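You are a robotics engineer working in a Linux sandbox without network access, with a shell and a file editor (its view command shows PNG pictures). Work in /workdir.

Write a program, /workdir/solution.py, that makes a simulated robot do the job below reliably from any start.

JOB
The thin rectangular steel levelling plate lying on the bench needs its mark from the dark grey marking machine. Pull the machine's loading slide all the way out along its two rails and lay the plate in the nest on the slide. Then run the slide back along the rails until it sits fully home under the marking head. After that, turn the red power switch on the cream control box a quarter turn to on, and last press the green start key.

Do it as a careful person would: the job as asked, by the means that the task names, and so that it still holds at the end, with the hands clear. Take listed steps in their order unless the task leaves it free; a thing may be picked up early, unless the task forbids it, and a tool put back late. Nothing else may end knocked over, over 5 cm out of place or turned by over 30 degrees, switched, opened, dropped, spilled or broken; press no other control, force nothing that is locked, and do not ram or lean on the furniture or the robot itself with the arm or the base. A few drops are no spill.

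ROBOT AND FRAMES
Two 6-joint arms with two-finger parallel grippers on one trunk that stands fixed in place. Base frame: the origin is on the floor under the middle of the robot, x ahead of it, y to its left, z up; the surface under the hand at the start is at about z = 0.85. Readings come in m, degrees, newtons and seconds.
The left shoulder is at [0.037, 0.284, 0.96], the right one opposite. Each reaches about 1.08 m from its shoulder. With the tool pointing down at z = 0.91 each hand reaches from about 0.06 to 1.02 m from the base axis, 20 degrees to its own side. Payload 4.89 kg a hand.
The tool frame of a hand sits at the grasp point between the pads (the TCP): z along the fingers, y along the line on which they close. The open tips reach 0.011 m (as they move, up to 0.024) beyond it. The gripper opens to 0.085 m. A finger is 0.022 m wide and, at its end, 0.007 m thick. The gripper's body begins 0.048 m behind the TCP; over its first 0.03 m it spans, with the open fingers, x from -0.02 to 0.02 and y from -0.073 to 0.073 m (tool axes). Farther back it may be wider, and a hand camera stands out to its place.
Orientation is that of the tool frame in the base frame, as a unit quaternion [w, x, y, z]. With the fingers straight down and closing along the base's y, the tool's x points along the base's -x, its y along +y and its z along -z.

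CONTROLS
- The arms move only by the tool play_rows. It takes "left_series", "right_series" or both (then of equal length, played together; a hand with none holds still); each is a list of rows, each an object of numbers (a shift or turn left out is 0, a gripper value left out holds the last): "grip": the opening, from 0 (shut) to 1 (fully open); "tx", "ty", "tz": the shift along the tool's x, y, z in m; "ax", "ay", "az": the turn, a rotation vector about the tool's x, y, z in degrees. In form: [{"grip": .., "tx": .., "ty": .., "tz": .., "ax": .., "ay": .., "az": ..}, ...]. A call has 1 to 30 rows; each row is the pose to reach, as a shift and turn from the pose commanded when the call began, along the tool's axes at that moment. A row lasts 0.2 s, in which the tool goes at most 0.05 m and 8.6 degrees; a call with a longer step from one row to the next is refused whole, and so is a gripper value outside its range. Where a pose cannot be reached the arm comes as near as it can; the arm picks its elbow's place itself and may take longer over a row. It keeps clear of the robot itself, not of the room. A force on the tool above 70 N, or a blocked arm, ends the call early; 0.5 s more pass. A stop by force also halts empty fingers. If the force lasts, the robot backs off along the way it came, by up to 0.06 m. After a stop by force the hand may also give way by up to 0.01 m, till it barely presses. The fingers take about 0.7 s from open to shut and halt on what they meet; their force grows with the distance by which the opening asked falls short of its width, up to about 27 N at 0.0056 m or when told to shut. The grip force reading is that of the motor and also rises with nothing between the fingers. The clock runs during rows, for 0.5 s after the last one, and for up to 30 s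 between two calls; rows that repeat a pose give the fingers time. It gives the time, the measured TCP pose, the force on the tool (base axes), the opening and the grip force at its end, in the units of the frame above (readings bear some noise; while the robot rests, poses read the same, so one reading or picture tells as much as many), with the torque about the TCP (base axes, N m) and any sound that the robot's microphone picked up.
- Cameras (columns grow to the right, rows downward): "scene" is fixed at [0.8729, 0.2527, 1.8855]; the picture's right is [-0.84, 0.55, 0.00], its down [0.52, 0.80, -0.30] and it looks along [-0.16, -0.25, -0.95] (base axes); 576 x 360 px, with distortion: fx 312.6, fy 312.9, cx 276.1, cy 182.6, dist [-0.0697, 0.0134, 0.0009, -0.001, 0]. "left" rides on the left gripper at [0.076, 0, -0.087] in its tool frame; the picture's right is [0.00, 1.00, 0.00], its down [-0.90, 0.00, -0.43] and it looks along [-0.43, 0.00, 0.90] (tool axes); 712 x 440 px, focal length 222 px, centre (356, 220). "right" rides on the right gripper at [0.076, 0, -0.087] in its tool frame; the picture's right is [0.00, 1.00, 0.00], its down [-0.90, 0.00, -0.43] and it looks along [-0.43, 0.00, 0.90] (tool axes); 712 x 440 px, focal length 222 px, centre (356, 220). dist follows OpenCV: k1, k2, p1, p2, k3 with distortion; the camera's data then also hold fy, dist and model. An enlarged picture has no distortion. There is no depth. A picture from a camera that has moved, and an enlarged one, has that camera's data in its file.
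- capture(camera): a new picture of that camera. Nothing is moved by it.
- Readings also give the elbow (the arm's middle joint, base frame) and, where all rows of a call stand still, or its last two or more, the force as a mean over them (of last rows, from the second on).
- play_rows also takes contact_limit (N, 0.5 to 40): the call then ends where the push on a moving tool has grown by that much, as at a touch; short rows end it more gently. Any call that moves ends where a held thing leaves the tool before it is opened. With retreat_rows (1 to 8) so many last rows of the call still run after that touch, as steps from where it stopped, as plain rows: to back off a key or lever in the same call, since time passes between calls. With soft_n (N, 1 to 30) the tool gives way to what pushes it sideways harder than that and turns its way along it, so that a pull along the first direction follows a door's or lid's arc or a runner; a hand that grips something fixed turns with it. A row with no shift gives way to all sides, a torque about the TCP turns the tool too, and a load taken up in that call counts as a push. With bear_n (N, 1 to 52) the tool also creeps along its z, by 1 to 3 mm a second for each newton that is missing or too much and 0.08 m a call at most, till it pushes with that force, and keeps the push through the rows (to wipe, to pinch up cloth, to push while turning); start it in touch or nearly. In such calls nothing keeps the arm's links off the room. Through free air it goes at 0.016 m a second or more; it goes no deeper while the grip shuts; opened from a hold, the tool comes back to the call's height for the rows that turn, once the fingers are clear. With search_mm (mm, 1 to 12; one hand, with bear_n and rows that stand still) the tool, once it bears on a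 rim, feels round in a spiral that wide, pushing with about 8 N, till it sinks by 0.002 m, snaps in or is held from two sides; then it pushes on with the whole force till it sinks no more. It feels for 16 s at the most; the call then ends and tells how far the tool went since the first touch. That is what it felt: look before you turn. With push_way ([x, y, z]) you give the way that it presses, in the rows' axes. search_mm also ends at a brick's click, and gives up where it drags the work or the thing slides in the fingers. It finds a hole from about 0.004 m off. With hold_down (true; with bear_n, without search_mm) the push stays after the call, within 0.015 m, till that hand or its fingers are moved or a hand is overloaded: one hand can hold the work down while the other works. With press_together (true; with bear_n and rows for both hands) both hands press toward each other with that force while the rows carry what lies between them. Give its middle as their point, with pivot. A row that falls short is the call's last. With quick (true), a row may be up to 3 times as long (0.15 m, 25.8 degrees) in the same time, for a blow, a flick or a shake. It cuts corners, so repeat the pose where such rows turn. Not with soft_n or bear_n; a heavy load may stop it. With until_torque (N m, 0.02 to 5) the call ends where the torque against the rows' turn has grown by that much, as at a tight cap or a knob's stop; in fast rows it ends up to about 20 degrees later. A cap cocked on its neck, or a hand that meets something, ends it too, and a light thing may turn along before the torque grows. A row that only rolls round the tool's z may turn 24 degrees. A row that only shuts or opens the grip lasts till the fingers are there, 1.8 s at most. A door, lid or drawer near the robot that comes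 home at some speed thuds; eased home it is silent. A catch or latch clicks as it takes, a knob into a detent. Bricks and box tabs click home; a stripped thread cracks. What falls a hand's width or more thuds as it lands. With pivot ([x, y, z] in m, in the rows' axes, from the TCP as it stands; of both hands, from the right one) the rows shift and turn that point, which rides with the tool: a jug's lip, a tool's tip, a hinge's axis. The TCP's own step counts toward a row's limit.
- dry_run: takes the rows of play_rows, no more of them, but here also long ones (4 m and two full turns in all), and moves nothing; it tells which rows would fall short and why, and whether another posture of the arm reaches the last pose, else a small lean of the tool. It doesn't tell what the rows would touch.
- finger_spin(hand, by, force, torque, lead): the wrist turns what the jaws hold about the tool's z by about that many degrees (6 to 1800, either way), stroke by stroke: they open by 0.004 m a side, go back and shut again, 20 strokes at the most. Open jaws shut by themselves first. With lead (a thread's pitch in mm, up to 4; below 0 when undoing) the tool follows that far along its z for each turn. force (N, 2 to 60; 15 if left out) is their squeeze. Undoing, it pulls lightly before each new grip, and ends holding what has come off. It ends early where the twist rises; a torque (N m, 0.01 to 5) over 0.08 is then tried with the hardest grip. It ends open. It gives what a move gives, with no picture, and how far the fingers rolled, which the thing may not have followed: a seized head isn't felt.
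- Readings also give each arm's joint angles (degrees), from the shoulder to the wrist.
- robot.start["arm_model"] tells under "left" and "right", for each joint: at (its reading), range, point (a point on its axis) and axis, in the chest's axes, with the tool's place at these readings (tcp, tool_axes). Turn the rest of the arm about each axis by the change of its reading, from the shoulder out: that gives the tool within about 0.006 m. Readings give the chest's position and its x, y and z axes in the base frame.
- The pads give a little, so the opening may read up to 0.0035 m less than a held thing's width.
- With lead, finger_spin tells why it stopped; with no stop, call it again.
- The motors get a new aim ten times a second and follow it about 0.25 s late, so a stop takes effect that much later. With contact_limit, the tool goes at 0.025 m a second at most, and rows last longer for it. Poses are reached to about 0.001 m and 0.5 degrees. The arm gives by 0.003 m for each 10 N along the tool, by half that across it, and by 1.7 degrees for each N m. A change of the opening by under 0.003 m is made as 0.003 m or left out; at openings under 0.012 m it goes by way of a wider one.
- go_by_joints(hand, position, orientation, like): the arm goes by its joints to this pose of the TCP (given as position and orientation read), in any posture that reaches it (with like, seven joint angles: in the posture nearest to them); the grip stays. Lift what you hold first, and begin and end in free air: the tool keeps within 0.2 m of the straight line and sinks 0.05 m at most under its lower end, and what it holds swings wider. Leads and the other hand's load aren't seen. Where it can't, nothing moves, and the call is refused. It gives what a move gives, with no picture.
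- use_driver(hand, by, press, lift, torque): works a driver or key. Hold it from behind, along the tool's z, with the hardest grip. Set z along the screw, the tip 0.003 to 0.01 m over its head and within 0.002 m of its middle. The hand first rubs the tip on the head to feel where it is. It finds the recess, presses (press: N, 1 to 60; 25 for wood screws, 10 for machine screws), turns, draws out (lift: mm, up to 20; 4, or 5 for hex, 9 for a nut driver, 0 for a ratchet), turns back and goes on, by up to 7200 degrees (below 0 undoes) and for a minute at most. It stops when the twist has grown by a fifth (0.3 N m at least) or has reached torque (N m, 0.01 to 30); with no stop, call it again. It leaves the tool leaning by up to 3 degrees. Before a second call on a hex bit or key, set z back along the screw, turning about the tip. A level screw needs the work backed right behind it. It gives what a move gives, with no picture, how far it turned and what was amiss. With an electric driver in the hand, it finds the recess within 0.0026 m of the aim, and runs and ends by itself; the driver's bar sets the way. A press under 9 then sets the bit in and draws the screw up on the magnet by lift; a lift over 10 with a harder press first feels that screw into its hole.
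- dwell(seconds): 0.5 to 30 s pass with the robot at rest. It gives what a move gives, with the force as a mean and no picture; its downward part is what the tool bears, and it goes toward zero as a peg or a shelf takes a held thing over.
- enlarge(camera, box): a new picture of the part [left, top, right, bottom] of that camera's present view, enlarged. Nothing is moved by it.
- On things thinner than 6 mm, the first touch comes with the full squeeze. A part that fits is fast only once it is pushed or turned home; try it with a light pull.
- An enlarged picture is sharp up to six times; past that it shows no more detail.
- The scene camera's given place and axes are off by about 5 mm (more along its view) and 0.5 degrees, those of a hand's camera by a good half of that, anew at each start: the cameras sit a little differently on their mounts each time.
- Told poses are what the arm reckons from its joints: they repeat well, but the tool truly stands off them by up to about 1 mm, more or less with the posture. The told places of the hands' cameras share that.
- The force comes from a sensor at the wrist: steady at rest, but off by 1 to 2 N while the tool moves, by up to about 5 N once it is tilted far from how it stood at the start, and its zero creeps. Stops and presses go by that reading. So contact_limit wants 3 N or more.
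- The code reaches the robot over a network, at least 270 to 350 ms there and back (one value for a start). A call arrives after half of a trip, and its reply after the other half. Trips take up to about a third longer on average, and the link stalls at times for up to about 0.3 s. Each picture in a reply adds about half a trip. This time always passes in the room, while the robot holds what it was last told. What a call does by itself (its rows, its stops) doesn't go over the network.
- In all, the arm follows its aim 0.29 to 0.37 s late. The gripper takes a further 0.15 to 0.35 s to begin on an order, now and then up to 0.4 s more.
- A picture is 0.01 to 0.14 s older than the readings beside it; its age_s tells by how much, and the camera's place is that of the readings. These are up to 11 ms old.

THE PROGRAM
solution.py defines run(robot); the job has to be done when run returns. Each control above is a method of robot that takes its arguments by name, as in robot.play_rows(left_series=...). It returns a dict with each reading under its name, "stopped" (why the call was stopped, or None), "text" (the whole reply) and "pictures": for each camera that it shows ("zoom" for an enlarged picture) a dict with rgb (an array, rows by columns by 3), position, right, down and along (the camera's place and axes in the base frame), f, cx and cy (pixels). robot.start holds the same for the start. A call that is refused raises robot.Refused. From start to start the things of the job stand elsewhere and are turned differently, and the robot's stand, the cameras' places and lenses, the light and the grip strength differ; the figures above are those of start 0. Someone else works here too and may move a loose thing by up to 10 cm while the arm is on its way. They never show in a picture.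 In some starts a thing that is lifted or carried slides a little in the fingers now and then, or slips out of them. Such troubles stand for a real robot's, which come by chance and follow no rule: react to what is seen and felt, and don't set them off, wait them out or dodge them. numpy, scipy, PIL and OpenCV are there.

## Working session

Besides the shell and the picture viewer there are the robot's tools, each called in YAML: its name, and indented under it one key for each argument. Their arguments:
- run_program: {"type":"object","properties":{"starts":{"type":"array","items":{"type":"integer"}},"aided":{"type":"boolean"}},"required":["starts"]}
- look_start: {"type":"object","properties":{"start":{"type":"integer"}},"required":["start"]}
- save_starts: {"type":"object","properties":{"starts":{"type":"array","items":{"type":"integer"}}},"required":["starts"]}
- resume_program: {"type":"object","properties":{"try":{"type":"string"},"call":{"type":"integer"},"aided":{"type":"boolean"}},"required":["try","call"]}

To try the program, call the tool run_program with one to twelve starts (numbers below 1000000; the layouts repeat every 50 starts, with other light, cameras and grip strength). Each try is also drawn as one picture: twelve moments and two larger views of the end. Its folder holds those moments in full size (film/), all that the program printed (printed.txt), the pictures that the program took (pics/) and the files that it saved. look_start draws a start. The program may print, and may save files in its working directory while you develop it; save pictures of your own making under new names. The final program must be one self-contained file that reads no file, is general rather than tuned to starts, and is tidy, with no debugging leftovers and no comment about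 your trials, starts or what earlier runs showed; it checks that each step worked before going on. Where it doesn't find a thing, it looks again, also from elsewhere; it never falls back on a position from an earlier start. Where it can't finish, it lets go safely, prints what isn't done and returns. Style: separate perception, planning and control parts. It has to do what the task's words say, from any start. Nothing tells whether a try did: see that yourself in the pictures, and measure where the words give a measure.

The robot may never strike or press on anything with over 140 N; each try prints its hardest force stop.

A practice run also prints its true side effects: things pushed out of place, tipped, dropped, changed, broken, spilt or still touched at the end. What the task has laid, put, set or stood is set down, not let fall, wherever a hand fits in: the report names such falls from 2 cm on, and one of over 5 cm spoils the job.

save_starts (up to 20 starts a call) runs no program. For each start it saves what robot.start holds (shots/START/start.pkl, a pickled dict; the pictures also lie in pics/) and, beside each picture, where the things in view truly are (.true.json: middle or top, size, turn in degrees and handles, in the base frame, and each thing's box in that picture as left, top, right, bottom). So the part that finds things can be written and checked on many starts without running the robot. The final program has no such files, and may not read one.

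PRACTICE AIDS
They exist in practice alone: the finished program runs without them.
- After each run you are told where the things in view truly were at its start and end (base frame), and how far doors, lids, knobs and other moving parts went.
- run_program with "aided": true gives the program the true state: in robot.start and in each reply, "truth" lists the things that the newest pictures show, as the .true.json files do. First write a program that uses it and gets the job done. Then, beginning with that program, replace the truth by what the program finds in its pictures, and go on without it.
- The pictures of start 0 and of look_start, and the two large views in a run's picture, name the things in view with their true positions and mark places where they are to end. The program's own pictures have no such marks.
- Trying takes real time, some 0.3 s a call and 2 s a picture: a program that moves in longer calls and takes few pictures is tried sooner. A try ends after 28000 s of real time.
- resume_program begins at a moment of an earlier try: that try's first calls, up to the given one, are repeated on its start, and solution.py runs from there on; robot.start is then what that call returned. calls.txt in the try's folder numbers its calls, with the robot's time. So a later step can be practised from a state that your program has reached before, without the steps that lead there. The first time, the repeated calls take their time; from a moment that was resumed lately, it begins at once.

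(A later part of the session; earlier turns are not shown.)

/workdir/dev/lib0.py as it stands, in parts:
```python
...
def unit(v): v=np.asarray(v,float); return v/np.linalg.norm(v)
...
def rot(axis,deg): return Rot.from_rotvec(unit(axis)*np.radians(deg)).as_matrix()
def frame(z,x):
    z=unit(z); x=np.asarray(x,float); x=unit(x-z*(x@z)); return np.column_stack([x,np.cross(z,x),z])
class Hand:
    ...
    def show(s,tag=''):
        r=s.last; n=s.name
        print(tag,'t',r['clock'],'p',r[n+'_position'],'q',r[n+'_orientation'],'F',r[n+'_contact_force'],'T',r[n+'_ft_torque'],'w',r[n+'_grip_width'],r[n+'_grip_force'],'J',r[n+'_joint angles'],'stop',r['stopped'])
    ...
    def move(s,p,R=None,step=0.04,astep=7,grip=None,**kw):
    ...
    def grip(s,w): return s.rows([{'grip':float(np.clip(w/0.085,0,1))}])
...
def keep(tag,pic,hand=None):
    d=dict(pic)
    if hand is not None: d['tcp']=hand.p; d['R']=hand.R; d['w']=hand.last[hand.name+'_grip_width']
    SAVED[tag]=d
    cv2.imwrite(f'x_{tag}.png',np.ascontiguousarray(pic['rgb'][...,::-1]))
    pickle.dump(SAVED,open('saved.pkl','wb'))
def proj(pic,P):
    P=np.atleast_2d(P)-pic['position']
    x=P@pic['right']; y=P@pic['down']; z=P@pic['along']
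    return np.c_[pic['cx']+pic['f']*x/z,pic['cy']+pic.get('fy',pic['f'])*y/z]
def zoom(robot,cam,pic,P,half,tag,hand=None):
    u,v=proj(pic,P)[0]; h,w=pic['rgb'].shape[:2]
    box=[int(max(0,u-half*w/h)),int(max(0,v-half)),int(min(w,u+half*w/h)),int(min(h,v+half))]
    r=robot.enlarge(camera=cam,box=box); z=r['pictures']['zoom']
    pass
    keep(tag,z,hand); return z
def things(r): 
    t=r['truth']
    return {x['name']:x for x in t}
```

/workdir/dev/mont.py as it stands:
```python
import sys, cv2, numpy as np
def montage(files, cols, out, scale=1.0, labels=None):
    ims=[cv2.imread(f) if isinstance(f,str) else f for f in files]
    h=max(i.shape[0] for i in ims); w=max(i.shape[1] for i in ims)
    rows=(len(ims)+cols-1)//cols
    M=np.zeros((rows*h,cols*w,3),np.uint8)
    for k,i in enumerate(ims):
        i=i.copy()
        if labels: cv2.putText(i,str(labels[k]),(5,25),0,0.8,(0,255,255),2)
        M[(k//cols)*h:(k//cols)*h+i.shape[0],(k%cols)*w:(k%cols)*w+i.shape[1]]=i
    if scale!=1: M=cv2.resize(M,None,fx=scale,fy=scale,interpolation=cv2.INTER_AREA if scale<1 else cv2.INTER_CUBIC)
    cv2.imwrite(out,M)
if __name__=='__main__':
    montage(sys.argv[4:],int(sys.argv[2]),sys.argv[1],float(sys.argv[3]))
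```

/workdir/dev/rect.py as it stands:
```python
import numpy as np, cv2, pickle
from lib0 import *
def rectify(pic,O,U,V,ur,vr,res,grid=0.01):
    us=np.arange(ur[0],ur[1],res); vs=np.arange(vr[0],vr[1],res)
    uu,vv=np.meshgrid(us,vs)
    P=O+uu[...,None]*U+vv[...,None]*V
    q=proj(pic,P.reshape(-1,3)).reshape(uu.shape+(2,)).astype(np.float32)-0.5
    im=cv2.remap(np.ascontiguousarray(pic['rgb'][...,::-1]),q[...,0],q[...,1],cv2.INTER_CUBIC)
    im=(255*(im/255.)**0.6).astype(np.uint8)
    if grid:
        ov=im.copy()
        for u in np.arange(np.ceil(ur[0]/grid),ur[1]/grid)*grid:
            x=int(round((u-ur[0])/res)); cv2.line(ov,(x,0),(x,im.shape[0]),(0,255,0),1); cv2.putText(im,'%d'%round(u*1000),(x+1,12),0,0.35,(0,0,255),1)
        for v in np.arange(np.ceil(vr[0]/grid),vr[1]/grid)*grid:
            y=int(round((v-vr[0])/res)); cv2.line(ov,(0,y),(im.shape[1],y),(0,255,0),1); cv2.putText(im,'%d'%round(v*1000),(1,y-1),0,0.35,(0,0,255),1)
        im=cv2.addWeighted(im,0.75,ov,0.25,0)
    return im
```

View /workdir/dev/m1.png

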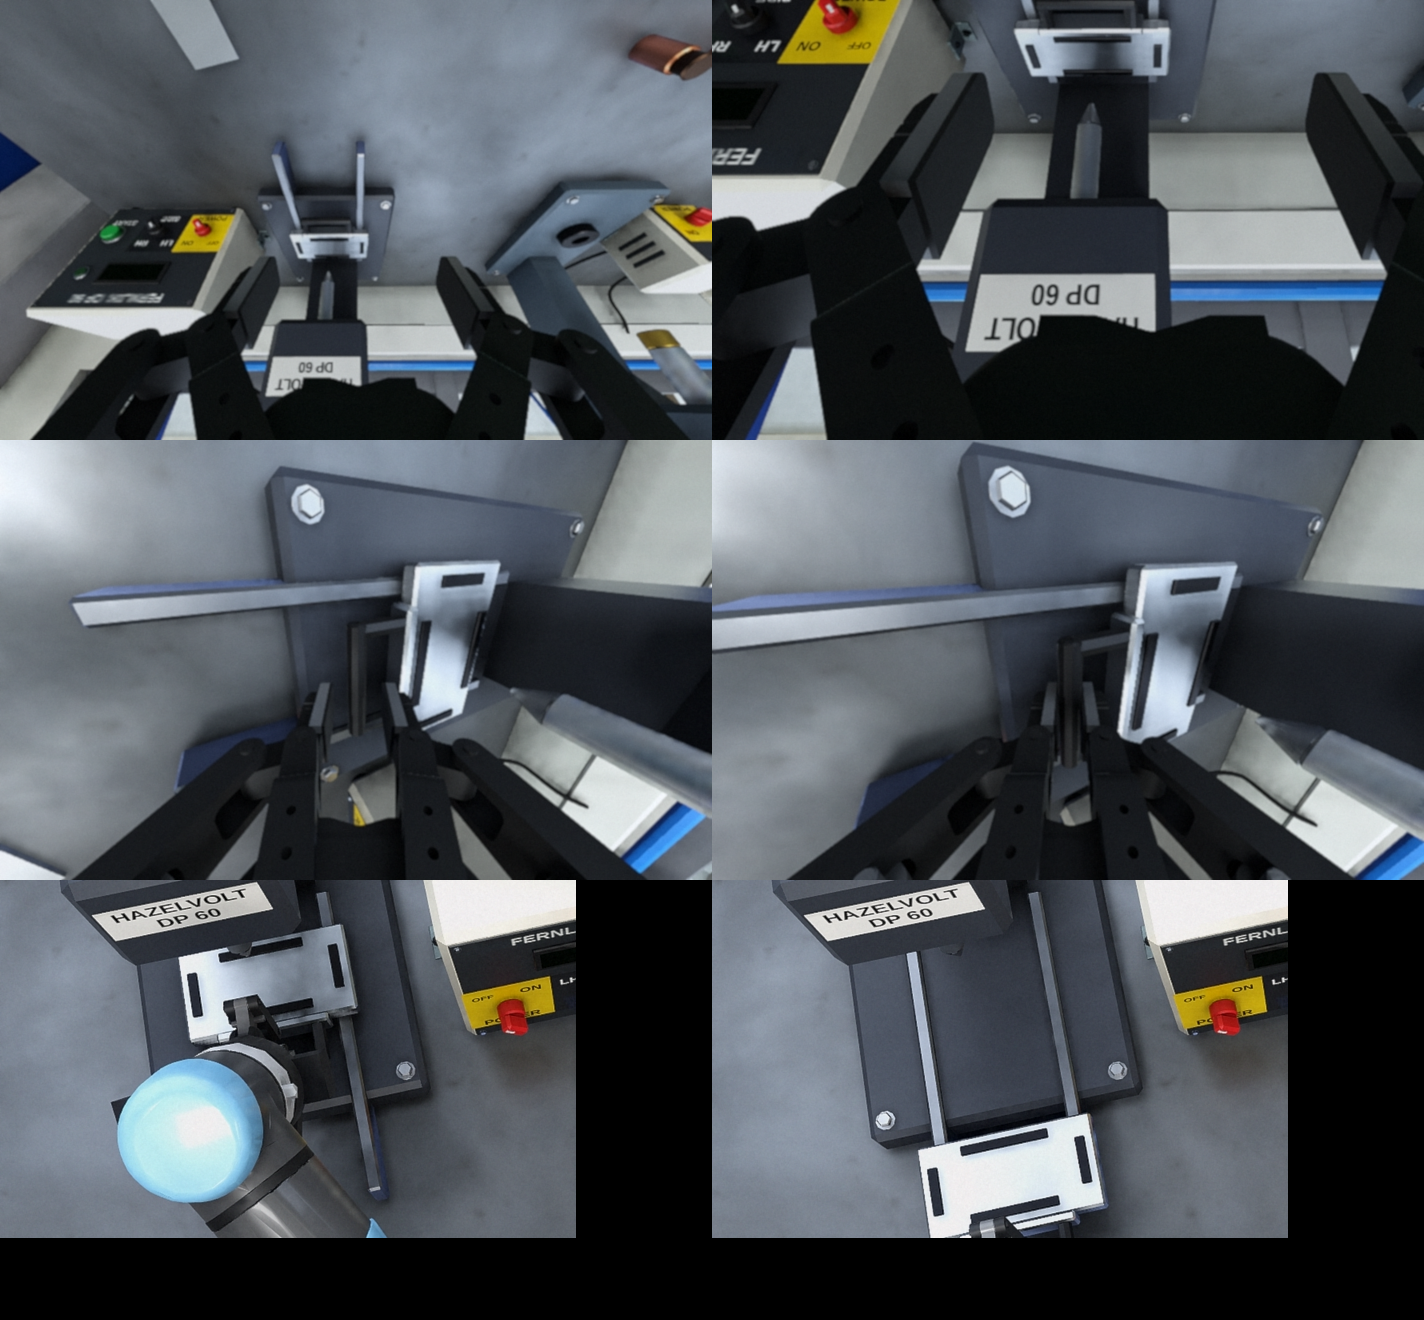

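View /workdir/dev/m2.png

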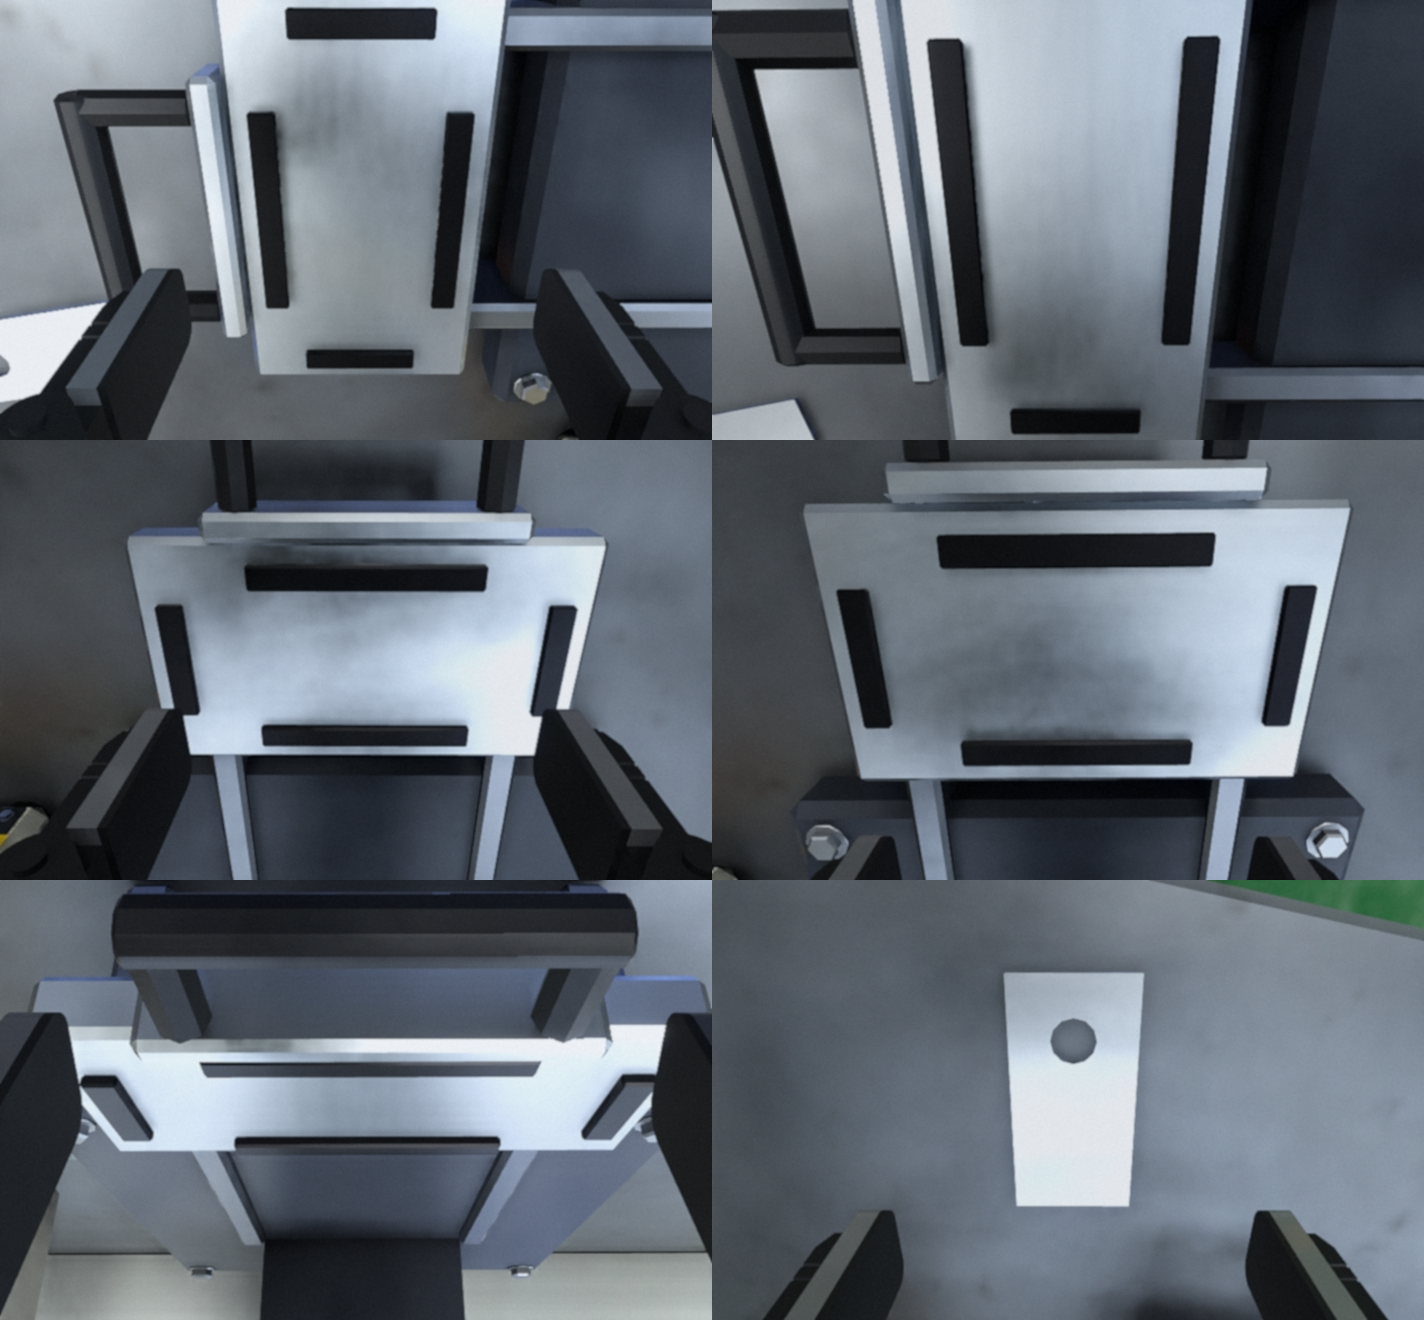

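```bash
cd /workdir; cat > dev/fit1.py <<'E'
import sys; sys.path.insert(0,'/workdir/dev')
from rect import *; from mont import montage
from scipy.optimize import least_squares
from scipy.ndimage import map_coordinates, gaussian_filter1d
S=pickle.load(open('runs/005_start17/saved.pkl','rb'))
def corrected(pic,cal):
    C=np.column_stack([pic['right'],pic['down'],pic['along']]); u,_,vt=np.linalg.svd(C); C=u@vt
    C2=C@Rot.from_rotvec(cal[3:]).as_matrix(); d=dict(pic)
    d['position']=pic['position']+C@cal[:3]; d['right'],d['down'],d['along']=C2.T
    return d
names=['x','y','yaw','z','gx','gy','w','lx','ly','h','px','py','pyaw','pl','pw']
x0=np.array([0.7567,0.0493,np.radians(135),0.9,0.024,0.054,0.007,0.034,0.019,0.002,0.571,0.087,np.radians(146),0.05,0.025]+[0]*6)
def boxes(x):
    X,Y,yaw,z,gx,gy,w,lx,ly,h=x[:10]
    R=rot(Z,np.degrees(yaw)); B=[]
    for (xa,xb,ya,yb) in [(gx,gx+w,-lx,lx),(-gx-w,-gx,-lx,lx),(-ly,ly,gy,gy+w),(-ly,ly,-gy-w,-gy)]:
        B.append(np.array([[i,j,k] for k in (0,h) for i,j in ((xa,ya),(xb,ya),(xb,yb),(xa,yb))])@R.T+[X,Y,z])
    px,py,pyaw,pl,pw=x[10:15]; R=rot(Z,np.degrees(pyaw))
    B.append(np.array([[i,j,k] for k in (0,0.003) for i,j in ((-pl,-pw),(pl,-pw),(pl,pw),(-pl,pw))])@R.T+[px,py,0.85])
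    return B
views={k:[0,1,2,3] for k in ('n0z','n1z','n2z','n3z','n4z')}; views['n5z']=[1]; views['p0z']=[4]; views['p1z']=[4]
def measure(x,reach):
    obs=[]
    for k,ids in views.items():
        pic=corrected(S[k],x[15:]); g=pic['rgb'].astype(float).mean(2)
        for i in ids:
            q=proj(pic,boxes(x)[i]); hull=cv2.convexHull(q.astype(np.float32),returnPoints=False).ravel(); cen=q.mean(0)
            for a,b in zip(hull,np.roll(hull,-1)):
                if abs(a-b)==4: continue
                L=np.linalg.norm(q[b]-q[a]); t=(q[b]-q[a])/L; n=np.array([t[1],-t[0]]); n*=np.sign(n@(q[a]-cen))
                for s in np.linspace(0.15,0.85,max(3,int(L/8))):
                    p=q[a]+s*(q[b]-q[a]); r=np.arange(-reach,reach+.1,0.25); pts=p+r[:,None]*n
                    if pts.min()<1 or pts[:,0].max()>710 or pts[:,1].max()>438: continue
                    v=map_coordinates(g,[pts[:,1]-.5,pts[:,0]-.5],order=1); d=gaussian_filter1d(v,4,order=1)*(1 if i<4 else -1)
                    j=d.argmax()
                    if d[j]>2 and 0<j<len(r)-1: obs.append((k,i,a,b,pts[j]))
    return obs
def res(x,obs):
    B=boxes(x); Q={k:[proj(corrected(S[k],x[15:]),b) for b in B] for k in views}; r=[]
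    for k,i,a,b,p in obs:
        q=Q[k][i]; t=unit(q[b]-q[a]); r.append(t[0]*(p[1]-q[a][1])-t[1]*(p[0]-q[a][0]))
    return np.r_[r,x[15:18]/0.003*3,x[18:]/0.005*3]
x=x0.copy()
for reach in (25,15,8,4,4):
    obs=measure(x,reach); s=least_squares(res,x,args=(obs,),loss='soft_l1',f_scale=0.5,x_scale=0.001); x=s.x
    print(len(obs),np.median(abs(s.fun)))
for n,v in zip(names+['c']*6,x): print(n,round(v*1000,2) if 'yaw' not in n else round(np.degrees(v),2),end='; ')
print()
r=res(x,obs)
for k in views: print(k,np.round(np.sqrt(np.mean([r[j]**2 for j,o in enumerate(obs) if o[0]==k])),2),end=' ')
np.save('dev/cal17.npy',x)
E
python3 dev/fit1.py
```

```text
1114 0.24671548140194766
1187 0.2416635458756522
1187 0.2436404126914274
1187 0.17409178398054873
1187 0.2421287038747504
x 757.77; y 49.88; yaw 135.0; z 899.4; gx 24.12; gy 53.98; w 7.6; lx 34.21; ly 19.24; h 1.59; px 571.7; py 87.36; pyaw 145.92; pl 49.52; pw 24.83; c -0.7; c -1.23; c 4.32; c -5.3; c -2.48; c 1.06; 
n0z 0.35 n1z 0.3 n2z 0.37 n3z 0.4 n4z 0.34 n5z 0.32 p0z 0.22 p1z 0.16 
```

```bash
cd /workdir; cat > solution.py <<'E'
import sys,os; sys.path.insert(0,'/workdir/dev')
from lib0 import *
def tip(w): return 0.011+np.sqrt(0.0575**2-(0.037-(0.085-w)/2)**2)-0.044
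def run(robot):
    T=things(robot.start)
    s=T['dot-peen marker loading slide']; a=unit(s['axis']); b=np.cross(Z,a); c=np.array(s['centre'])-a*0.0085; c[2]=0
    W=lambda x,y,z: c+a*x+b*y+Z*z
    L=Hand(robot,'left')
    def ori(tilt,xdir,lean=a): return frame(-Z*np.cos(np.radians(tilt))-lean*np.sin(np.radians(tilt)),xdir)
    def tr(r,*keys): print('   truth',[{k:v for k,v in t.items() if k in('centre','now','yaw','tilt','foot_top_z')} for t in r['truth'] if any(k in t['name'] for k in keys)])
    def look(tag,target,half,full=False):
        r=robot.capture(camera='left'); pic=r['pictures']['left']; keep(tag,pic,L); tr(r,'plate','slide','switch','key','stylus')
        if half: zoom(robot,'left',pic,target,half,tag+'z',L)
    def extra():
        print('   ',[l for l in L.last['text'].split('\n') if not l.startswith(('left_','right_','chest','clock','left j'))], [k for k in L.last if 'sound' in k])
    R=ori(28,-b); zt=R[:,2]; H=W(0.079,0,0.9)
    L.move(H-zt*0.1,R,grip=0.024/0.085); L.move(H-zt*0.035,R)
    L.move(H-zt*0.012,R,contact_limit=8); L.show('in')
    L.grip(0); p0=L.p
    L.move(p0+a*0.16,R,step=0.015); L.move(p0+a*0.19,R,contact_limit=12); L.show('end'); extra(); pout=L.p
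    L.grip(0.024); L.move(L.p-zt*0.06,R)
    pl=T['one hundred by fifty millimetre levelling plate']; P=np.array(pl['centre']); u=rot(Z,pl['yaw'])[:,0]
    if u@a<0: u=-u
    Rp=ori(0,u); P[2]=0.85
    L.move(P+Z*0.1,Rp,grip=0.062/0.085); L.move(P+Z*(tip(0.062)+0.006),Rp); L.show('above'); look('g0',P,0)
    L.move(P+Z*(tip(0.062)-0.006),Rp,step=0.002,contact_limit=4); L.show('touch'); print('tipz',L.p[2]-tip(0.062)); extra()
    zc=L.p[2]-tip(0.062)
    L.move(np.r_[P[:2],zc+tip(0.049)+0.0003],Rp); L.show('back')
    L.grip(0); L.show('shut'); extra()
    zg=L.p[2]
    L.move(L.p+Z*0.08,Rp,step=0.015); L.show('lift'); look('g1',L.p-Z*0.02,130)
    N=W(0.17,0,0.9); Rn=ori(0,-b)
    L.move(N+Z*0.055,Rn,step=0.025); L.move(N+Z*0.03,Rn); L.show('over'); look('g2',N,130)
    L.move(N+Z*0.015,Rn,step=0.002,contact_limit=4); L.show('down'); print('rise',L.p[2]-zg); extra()
    L.grip(0.056); L.show('open'); extra()
    L.move(N+Z*0.06,Rn,step=0.015); look('g3',N,100)
    L.move(N+Z*0.025-b*0.08,ori(35,-b,-b),grip=1); look('g4',N,70)
    L.move(N+Z*0.08,Rn)
    L.move(pout-zt*0.05,R,grip=0.024/0.085); L.move(pout,R,contact_limit=8); L.grip(0); L.show('h2')
    L.move(p0+a*0.01,R,step=0.012); L.show('near'); L.move(p0-a*0.01,R,step=0.002,contact_limit=12); L.show('home'); extra(); print((L.p-p0)@a)
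    L.grip(0.024); L.move(L.p-zt*0.08,R)
    L.move(W(0.16,0,0.99),ori(20,a),grip=1); look('g5',W(0,0,.9),50)
    # switch
    sw=T['dot-peen marker power switch']; K=np.array(sw['handles'][0]); print('K',(K-c)@a,(K-c)@b)
    R0=ori(45,a); Ra=rot(-a,-45)@R0
    L.move(K-R0[:,2]*0.08,R0); look('k0',K,60)
    tcp=K-Ra[:,2]*0.018
    L.move(tcp-Ra[:,2]*0.04,Ra,grip=0.024/0.085); L.show('kpre'); look('k1',K,60)
    L.move(tcp,Ra,step=0.004,contact_limit=5); L.show('kin'); look('k2',K,60)
    L.grip(0); L.show('kshut'); look('k3',K,60)
    r=robot.capture(camera='scene'); keep('sc1',r['pictures']['scene'])
    p1=L.p
    for ang in (15,30,45,60,75,90,95):
        Q=rot(-a,ang); L.move(K+Q@(p1-K),Q@Ra,astep=3); L.show('turn %d'%ang); print('   torque',np.array(L.last['left_ft_torque'])@a); extra()
        r=robot.capture(camera='left'); tr(r,'switch')
    r=robot.capture(camera='scene'); keep('sc2',r['pictures']['scene'])
    L.grip(0.024); L.move(L.p-L.R[:,2]*0.05)
    L.move(K-R0[:,2]*0.1+b*0.07,R0,grip=1); look('k4',K+b*0.07,100)
    G=np.array(T['dot-peen marker start key']['handles'][0]); print('G',(G-c)@a,(G-c)@b)
    off=R0@np.array([-0.011,0,tip(0)])
    L.move(G-off+a*0.03,R0,grip=0); look('k5',G,70)
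    L.move(G-off-a*0.01,R0,step=0.002,contact_limit=3); L.show('ktouch'); print((L.p+off-G)@a); extra()
    for lim in (8,15,25):
        L.move(G-off-a*0.02,R0,step=0.002,contact_limit=lim); L.show('kpress'); print((L.p+off-G)@a); extra(); r=robot.capture(camera='left'); tr(r,'key','stylus')
    L.move(G-off+a*0.06,R0); extra()
    L.move(W(0.22,0.12,1.0),ori(45,a),grip=1); extra()
    for i in range(4):
        look('e%d'%i,W(0,0,0.9),60 if i==3 else 0); L.last=robot.dwell(seconds=1.5); extra()
E
```

```text
(no output)
```

run_program:
  starts: [17]
  aided: true

```text
start 17: the program ran to its end; ended at 138 s after 94 calls; force stops 0; side effects: none; picture: runs/006_start17/film.png
truly, at the start (base frame, m): dot-peen marker loading slide middle [0.871, -0.065, 0.894], slid to 0.0 (shut 0.0, open 0.17); one hundred by fifty millimetre levelling plate middle [0.571, 0.087, 0.851], turned 146.0 degrees; dot-peen marker marking nest top [0.877, -0.071, 0.9], turned -135.0 degrees; dot-peen marker power switch middle [0.684, -0.146, 0.916], turned to 0.0 degrees (shut 0.0, open 90.0); dot-peen marker start key middle [0.589, -0.25, 0.92], slid to -0.0 (shut 0.0, open 0.005); dot-peen marker text dial middle [0.634, -0.196, 0.916], turned to -0.0 degrees (shut 0.0, open 90.0); dot-peen marker stylus middle [0.877, -0.071, 1.046], slid to 0.0 (shut 0.0, open 0.047); mushroomed electrode middle [0.909, 0.371, 0.88], turned -135.0 degrees
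truly, at the end (base frame, m): dot-peen marker loading slide middle [0.871, -0.065, 0.894], slid to 0.0 (shut 0.0, open 0.17); one hundred by fifty millimetre levelling plate middle [0.877, -0.072, 0.903], turned 45.0 degrees; dot-peen marker marking nest top [0.877, -0.071, 0.9], turned -135.0 degrees; dot-peen marker power switch middle [0.684, -0.146, 0.916], turned to 90.0 degrees (shut 0.0, open 90.0); dot-peen marker start key middle [0.589, -0.25, 0.92], slid to -0.0 (shut 0.0, open 0.005); dot-peen marker text dial middle [0.634, -0.196, 0.916], turned to -0.0 degrees (shut 0.0, open 90.0); dot-peen marker stylus middle [0.877, -0.071, 1.045], slid to 0.0003 (shut 0.0, open 0.047); caps drawer middle [0.704, 0.004, 0.688], slid to 0.0 (shut 0.0, open 0.464); bushes drawer middle [0.702, 0.006, 0.572], slid to 0.0 (shut 0.0, open 0.464)
truly, parts that move: dot-peen marker loading slide slides from 0 (shut) to 170 (open) mm: 0 at the start, 0 to 170 on the way, 0 at the end; dot-peen marker power switch turns from 0 (shut) to 90 (open) degrees: 0 at the start, 0 to 90 on the way, 90 at the end; dot-peen marker start key slides from 0 (shut) to 5 (open) mm: -0 at the start, -0 to 5 on the way, -0 at the end; dot-peen marker text dial turns from 0 (shut) to 90 (open) degrees: -0 at the start, -0 to -0 on the way, -0 at the end; dot-peen marker stylus slides from 0 (shut) to 47 (open) mm: 0 at the start, 0 to 45.6 on the way, 0.3 at the end; caps drawer slides from 0 (shut) to 464 (open) mm: 0 at the start, 0 to 0 on the way, 0 at the end; bushes drawer slides from 0 (shut) to 464 (open) mm: 0 at the start, 0 to 0 on the way, 0 at the end
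 p [0.571, -0.2321, 0.9296] q [0.349, 0.353, 0.856, -0.145] F [-2.4, 2.6, 0.8] T [0.09, 0.06, -0.02] w 0.0 24.7 J [42.0, 40.3, 0.0, 89.6, 174.3, 88.0, -2.0] stop stopped in row 5 (left hand): the force on the tool changed by as much as was asked; the commanded pose now lies on the row's line, as far along as the tool got
-0.0051875843084874
    ["stopped in row 5 (left hand): the force on the tool changed by as much as was asked; the commanded pose now lies on the row's line, as far along as the tool got"] []
   truth [{'centre': [0.592, -0.253, 0.92], 'now': 0.0045}, {'centre': [0.877, -0.071, 1.045], 'now': 0.0003}]
kpress t 121.4 p [0.5712, -0.2326, 0.9295] q [0.351, 0.353, 0.855, -0.143] F [-3.1, 3.8, 0.9] T [0.04, -0.01, 0.02] w 0.0 25.1 J [42.1, 40.4, 0.0, 89.6, 174.6, 88.2, -2.1] stop stopped in row 6 (left hand): the force on the tool changed by as much as was asked; the commanded pose now lies on the row's line, as far along as the tool got
-0.005682559055318066
    ["stopped in row 6 (left hand): the force on the tool changed by as much as was asked; the commanded pose now lies on the row's line, as far along as the tool got"] []
   truth [{'centre': [0.593, -0.253, 0.92], 'now': 0.005}, {'centre': [0.877, -0.071, 1.045], 'now': 0.0003}]
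    [] []
    [] []
   truth [{'centre': [0.871, -0.065, 0.894], 'now': 0.0}, {'centre': [0.877, -0.072, 0.903], 'yaw': 45.0, 'tilt': 4, 'foot_top_z': [0.9, 0.906]}, {'centre': [0.684, -0.146, 0.916], 'now': 90.0}, {'centre': [0.589, -0.25, 0.92], 'now': -0.0}, {'centre': [0.877, -0.071, 1.045], 'now': 0.0003}]
    [] []
   truth [{'centre': [0.871, -0.065, 0.894], 'now': 0.0}, {'centre': [0.877, -0.072, 0.903], 'yaw': 45.0, 'tilt': 4, 'foot_top_z': [0.9, 0.906]}, {'centre': [0.684, -0.146, 0.916], 'now': 90.0}, {'centre': [0.589, -0.25, 0.92], 'now': -0.0}, {'centre': [0.877, -0.071, 1.045], 'now': 0.0003}]
    [] []
   truth [{'centre': [0.871, -0.065, 0.894], 'now': 0.0}, {'centre': [0.877, -0.072, 0.903], 'yaw': 45.0, 'tilt': 4, 'foot_top_z': [0.9, 0.906]}, {'centre': [0.684, -0.146, 0.916], 'now': 90.0}, {'centre': [0.589, -0.25, 0.92], 'now': -0.0}, {'centre': [0.877, -0.071, 1.045], 'now': 0.0003}]
    [] []
   truth [{'centre': [0.871, -0.065, 0.894], 'now': 0.0}, {'centre': [0.877, -0.072, 0.903], 'yaw': 45.0, 'tilt': 4, 'foot_top_z': [0.9, 0.906]}, {'centre': [0.684, -0.146, 0.916], 'now': 90.0}, {'centre': [0.589, -0.25, 0.92], 'now': -0.0}, {'centre': [0.877, -0.071, 1.045], 'now': 0.0003}]
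    [] []
```

```bash
cd /workdir/runs/006_start17; head -75 printed.txt | sed -E 's/q \[[^]]*\] //; s/stopped in row ([0-9]+).*got/STOP\1/; s/J \[[^]]*\]//' | grep -v '^    \[\] \[\]' | cut -c1-250 | sed "s/'centre'//g";  python3 ../../dev/mont.py ../../dev/m1.png 3 0.8 x_g0.png x_g1.png x_g2z.png x_g3z.png x_g4z.png x_g5z.png x_k1z.png x_k2z.png x_k3z.png x_k4z.png x_sc1.png x_sc2.png x_k5z.png x_e0.png x_e3z.png
```

```text
in t 7.9 p [0.8168, -0.0105, 0.9099] F [-0.6, 0.5, 1.7] T [0.06, 0.03, 0.01] w 0.0249 0.1  stop None
end t 14.3 p [0.6969, 0.1093, 0.9101] F [1.6, -1.2, 0.8] T [-0.03, -0.01, -0.02] w 0.0116 34.6  stop STOP1
    ["STOP1"] []
above t 22.9 p [0.5707, 0.0874, 0.8741] F [0.4, 0.3, 0.3] T [-0.06, 0.04, 0.01] w 0.0619 0.1  stop None
   truth [{: [0.75, 0.056, 0.894], 'now': 0.17}, {: [0.571, 0.087, 0.851], 'yaw': 146.0, 'tilt': 0, 'foot_top_z': [0.85, 0.853]}, {: [0.684, -0.146, 0.916], 'now': 0.0}, {: [0.589, -0.25, 0.92], 'now': -0.0}, {
touch t 25.4 p [0.5714, 0.0868, 0.8686] F [0.3, 0.3, 1.1] T [-0.05, 0.02, 0.02] w 0.0619 0.0  stop STOP6
tipz 0.8500636050930995
    ["STOP6"] []
back t 26.6 p [0.5707, 0.0876, 0.8718] F [0.5, 0.1, -0.2] T [-0.03, 0.08, -0.01] w 0.0619 0.1  stop None
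shut t 28.7 p [0.5703, 0.0872, 0.8716] F [-0.2, 0.1, 0.3] T [-0.04, -0.04, -0.01] w 0.05 35.1  stop None
lift t 30.9 p [0.5703, 0.0872, 0.9522] F [-0.3, 0.1, -2.1] T [-0.05, -0.02, -0.04] w 0.05 34.9  stop None
   truth [{: [0.75, 0.056, 0.894], 'now': 0.17}, {: [0.57, 0.086, 0.932], 'yaw': 146.0, 'tilt': 0, 'foot_top_z': [0.93, 0.933]}, {: [0.684, -0.146, 0.916], 'now': 0.0}, {: [0.589, -0.25, 0.92], 'now': -0.0}, {:
over t 36.9 p [0.7566, 0.0482, 0.9309] F [0.0, 0.0, -1.3] T [-0.01, 0.01, -0.02] w 0.05 34.0  stop None
   truth [{: [0.75, 0.056, 0.894], 'now': 0.17}, {: [0.756, 0.048, 0.91], 'yaw': 44.0, 'tilt': 1, 'foot_top_z': [0.908, 0.912]}, {: [0.684, -0.146, 0.916], 'now': 0.0}, {: [0.589, -0.25, 0.92], 'now': -0.0}, {:
down t 39.7 p [0.7577, 0.0489, 0.9247] F [-0.3, 0.2, 1.1] T [0.0, -0.03, 0.04] w 0.05 34.5  stop STOP5
rise 0.053099999999999925
    ["STOP5"] []
open t 41.3 p [0.7576, 0.0489, 0.9247] F [0.0, 0.1, 0.5] T [-0.02, 0.03, 0.02] w 0.0564 0.1  stop None
   truth [{: [0.75, 0.056, 0.894], 'now': 0.17}, {: [0.757, 0.048, 0.903], 'yaw': 45.0, 'tilt': 4, 'foot_top_z': [0.9, 0.906]}, {: [0.684, -0.146, 0.916], 'now': 0.0}, {: [0.589, -0.25, 0.92], 'now': -0.0}, {: 
   truth [{: [0.75, 0.056, 0.894], 'now': 0.17}, {: [0.757, 0.048, 0.903], 'yaw': 45.0, 'tilt': 4, 'foot_top_z': [0.9, 0.906]}, {: [0.684, -0.146, 0.916], 'now': 0.0}, {: [0.589, -0.25, 0.92], 'now': -0.0}, {: 
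h2 t 55.4 p [0.6968, 0.1094, 0.9105] F [0.5, -1.1, 1.6] T [-0.09, -0.11, 0.03] w 0.0116 34.9  stop None
near t 59.1 p [0.8095, -0.003, 0.9106] F [-0.1, 3.1, 4.2] T [-0.01, 0.11, -0.05] w 0.0116 34.1  stop None
home t 61.7 p [0.8173, -0.011, 0.9105] F [-0.4, 1.5, 3.6] T [0.11, 0.13, -0.03] w 0.0116 34.9  stop STOP9
    ['heard: click', "STOP9"] []
-0.00042426406871198363
   truth [{: [0.871, -0.065, 0.894], 'now': 0.0}, {: [0.877, -0.072, 0.903], 'yaw': 45.0, 'tilt': 4, 'foot_top_z': [0.9, 0.906]}, {: [0.684, -0.146, 0.916], 'now': 0.0}, {: [0.589, -0.25, 0.92], 'now': -0.0}, {
K 0.08698885271170675 0.19021172413918125
   truth [{: [0.871, -0.065, 0.894], 'now': 0.0}, {: [0.877, -0.072, 0.903], 'yaw': 45.0, 'tilt': 4, 'foot_top_z': [0.9, 0.906]}, {: [0.684, -0.146, 0.916], 'now': 0.0}, {: [0.589, -0.25, 0.92], 'now': -0.0}, {
kpre t 74.6 p [0.6727, -0.0944, 0.945] F [-1.5, 1.0, 1.0] T [0.14, -0.12, 0.17] w 0.0239 0.2  stop None
   truth [{: [0.871, -0.065, 0.894], 'now': 0.0}, {: [0.877, -0.072, 0.903], 'yaw': 45.0, 'tilt': 4, 'foot_top_z': [0.9, 0.906]}, {: [0.684, -0.146, 0.916], 'now': 0.0}, {: [0.589, -0.25, 0.92], 'now': -0.0}, {
kin t 78.7 p [0.6788, -0.1282, 0.9253] F [-1.7, 0.7, 1.1] T [0.21, -0.1, 0.19] w 0.0239 0.1  stop None
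   truth [{: [0.871, -0.065, 0.894], 'now': 0.0}, {: [0.877, -0.072, 0.903], 'yaw': 45.0, 'tilt': 4, 'foot_top_z': [0.9, 0.906]}, {: [0.684, -0.146, 0.916], 'now': 0.0}, {: [0.589, -0.25, 0.92], 'now': -0.0}, {
kshut t 81.4 p [0.6787, -0.1281, 0.9252] F [-1.5, 1.1, 1.3] T [0.25, -0.07, 0.17] w 0.022 34.6  stop None
   truth [{: [0.871, -0.065, 0.894], 'now': 0.0}, {: [0.877, -0.072, 0.903], 'yaw': 45.0, 'tilt': 4, 'foot_top_z': [0.9, 0.906]}, {: [0.684, -0.146, 0.916], 'now': 0.0}, {: [0.589, -0.25, 0.92], 'now': -0.0}, {
turn 15 t 85.0 p [0.6769, -0.13, 0.927] F [2.6, 2.4, 1.1] T [0.07, -0.09, -0.01] w 0.022 34.5  stop None
   torque -0.1131370849898476
   truth [{: [0.684, -0.146, 0.916], 'now': 15.3}]
turn 30 t 87.4 p [0.6745, -0.132, 0.9282] F [2.9, 2.8, -1.4] T [-0.01, -0.07, -0.13] w 0.022 34.4  stop None
   torque -0.04242640687119286
   truth [{: [0.684, -0.146, 0.916], 'now': 30.2}]
turn 45 t 89.8 p [0.6727, -0.1342, 0.9288] F [3.3, 5.6, -2.2] T [0.06, 0.04, -0.1] w 0.022 35.2  stop None
   torque -0.01414213562373095
   truth [{: [0.684, -0.146, 0.916], 'now': 44.8}]
turn 60 t 92.4 p [0.6703, -0.1367, 0.9285] F [4.1, 5.5, -2.8] T [0.06, 0.05, 0.13] w 0.022 34.8  stop None
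   torque -0.007071067811865474
   truth [{: [0.684, -0.146, 0.916], 'now': 60.2}]
turn 75 t 94.9 p [0.6682, -0.1386, 0.9272] F [6.5, 6.6, -1.3] T [0.11, 0.1, -0.05] w 0.022 35.0  stop None
   torque -0.007071067811865468
   truth [{: [0.684, -0.146, 0.916], 'now': 74.9}]
turn 90 t 97.4 p [0.6663, -0.1404, 0.9252] F [8.2, 7.8, -3.3] T [0.08, 0.29, -0.11] w 0.022 35.3  stop None
   torque 0.14849242404917498
    ['heard: click'] []
   truth [{: [0.684, -0.146, 0.916], 'now': 89.9}]
turn 95 t 99.2 p [0.6653, -0.1414, 0.9249] F [7.1, 11.4, -2.9] T [0.01, 0.37, 0.03] w 0.022 34.1  stop None
   torque 0.2545584412271571
   truth [{: [0.684, -0.146, 0.916], 'now': 90.0}]
   truth [{: [0.871, -0.065, 0.894], 'now': 0.0}, {: [0.877, -0.072, 0.903], 'yaw': 45.0, 'tilt': 4, 'foot_top_z': [0.9, 0.906]}, {: [0.684, -0.146, 0.916], 'now': 90.0}, {: [0.589, -0.25, 0.92], 'now': -0.0}, {'centre
G 0.08274621202458751 0.3302188668141177
   truth [{: [0.871, -0.065, 0.894], 'now': 0.0}, {: [0.877, -0.072, 0.903], 'yaw': 45.0, 'tilt': 4, 'foot_top_z': [0.9, 0.906]}, {: [0.684, -0.146, 0.916], 'now': 90.0}, {: [0.589, -0.25, 0.92], 'now': -0.0}, {'centre
ktouch t 115.0 p [0.5708, -0.2317, 0.9293] F [-2.9, 2.5, 0.5] T [0.01, 0.02, -0.02] w 0.0 25.2  stop STOP21
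-0.004763320239775479
    ['heard: click', "STOP21"] []
kpress t 116.6 p [0.5708, -0.232, 0.9294] F [-2.9, 2.8, 1.5] T [0.08, 0.03, 0.01] w 0.0 24.6  stop STOP4
-0.004975452274131459
    ["STOP4"] []
   truth [{: [0.592, -0.253, 0.92], 'now': 0.0044}, {: [0.877, -0.071, 1.0], 'now': 0.0456}]
kpress t 118.9 p [0.571, -0.2321, 0.9296] F [-2.4, 2.6, 0.8] T [0.09, 0.06, -0.02] w 0.0 24.7  stop STOP5
```

View /workdir/dev/m1.png

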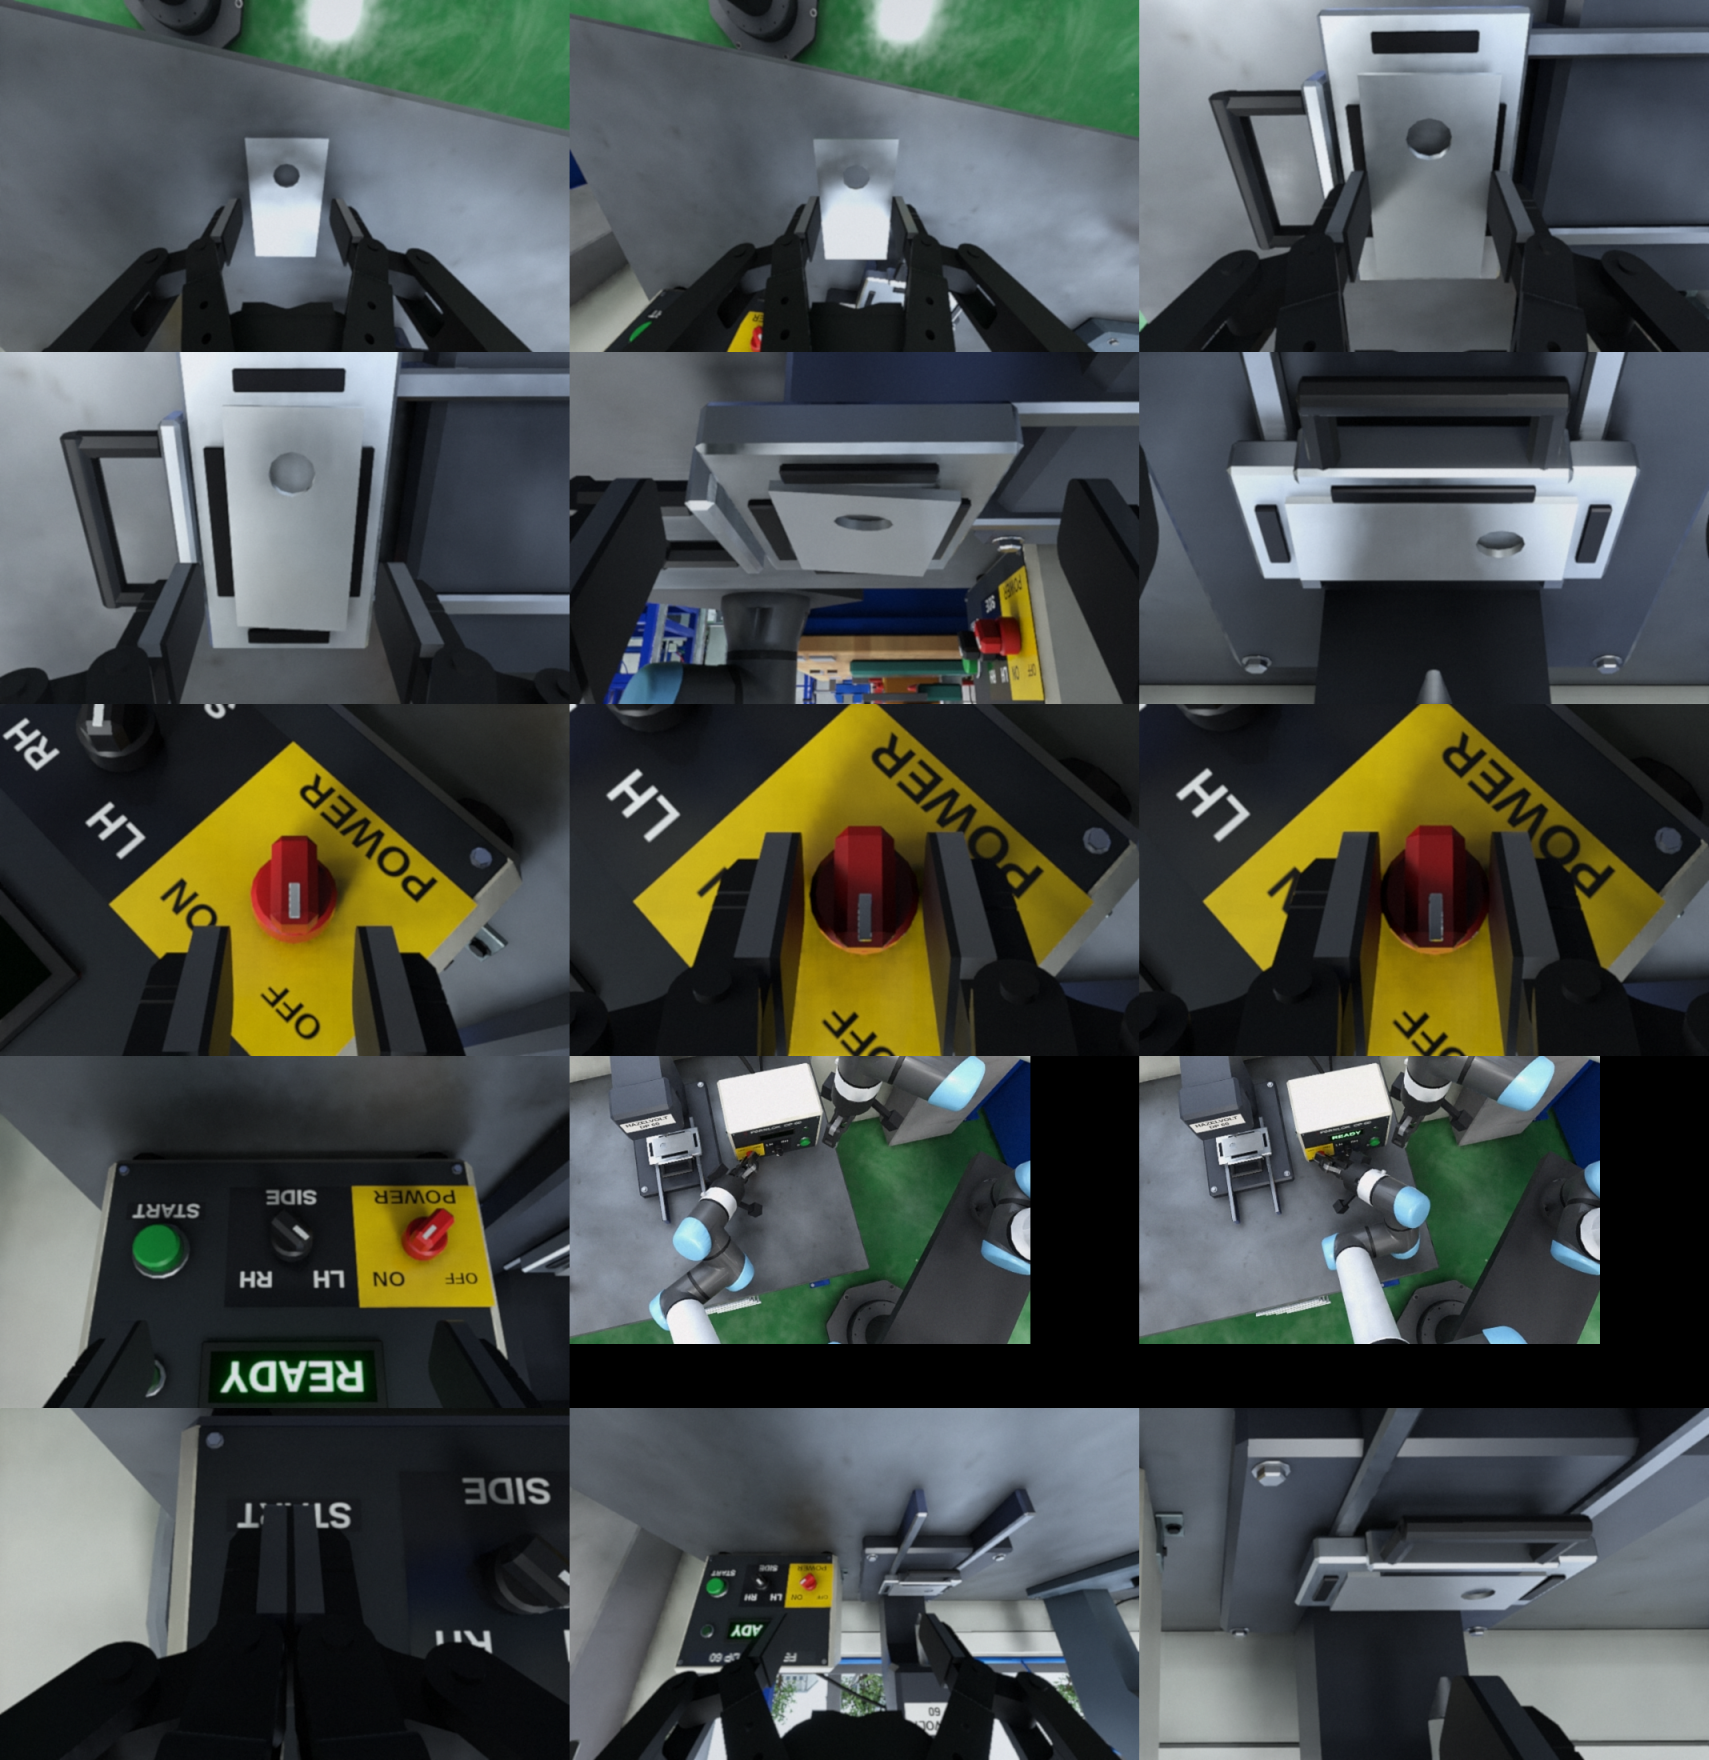

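```bash
cd /workdir; python3 -c "
import cv2; im=cv2.imread('runs/006_start17/film.png'); print(im.shape); h=im.shape[0]; cv2.imwrite('dev/z.png',im[int(h*0.55):])"
```

```text
(1000, 1280, 3)
```

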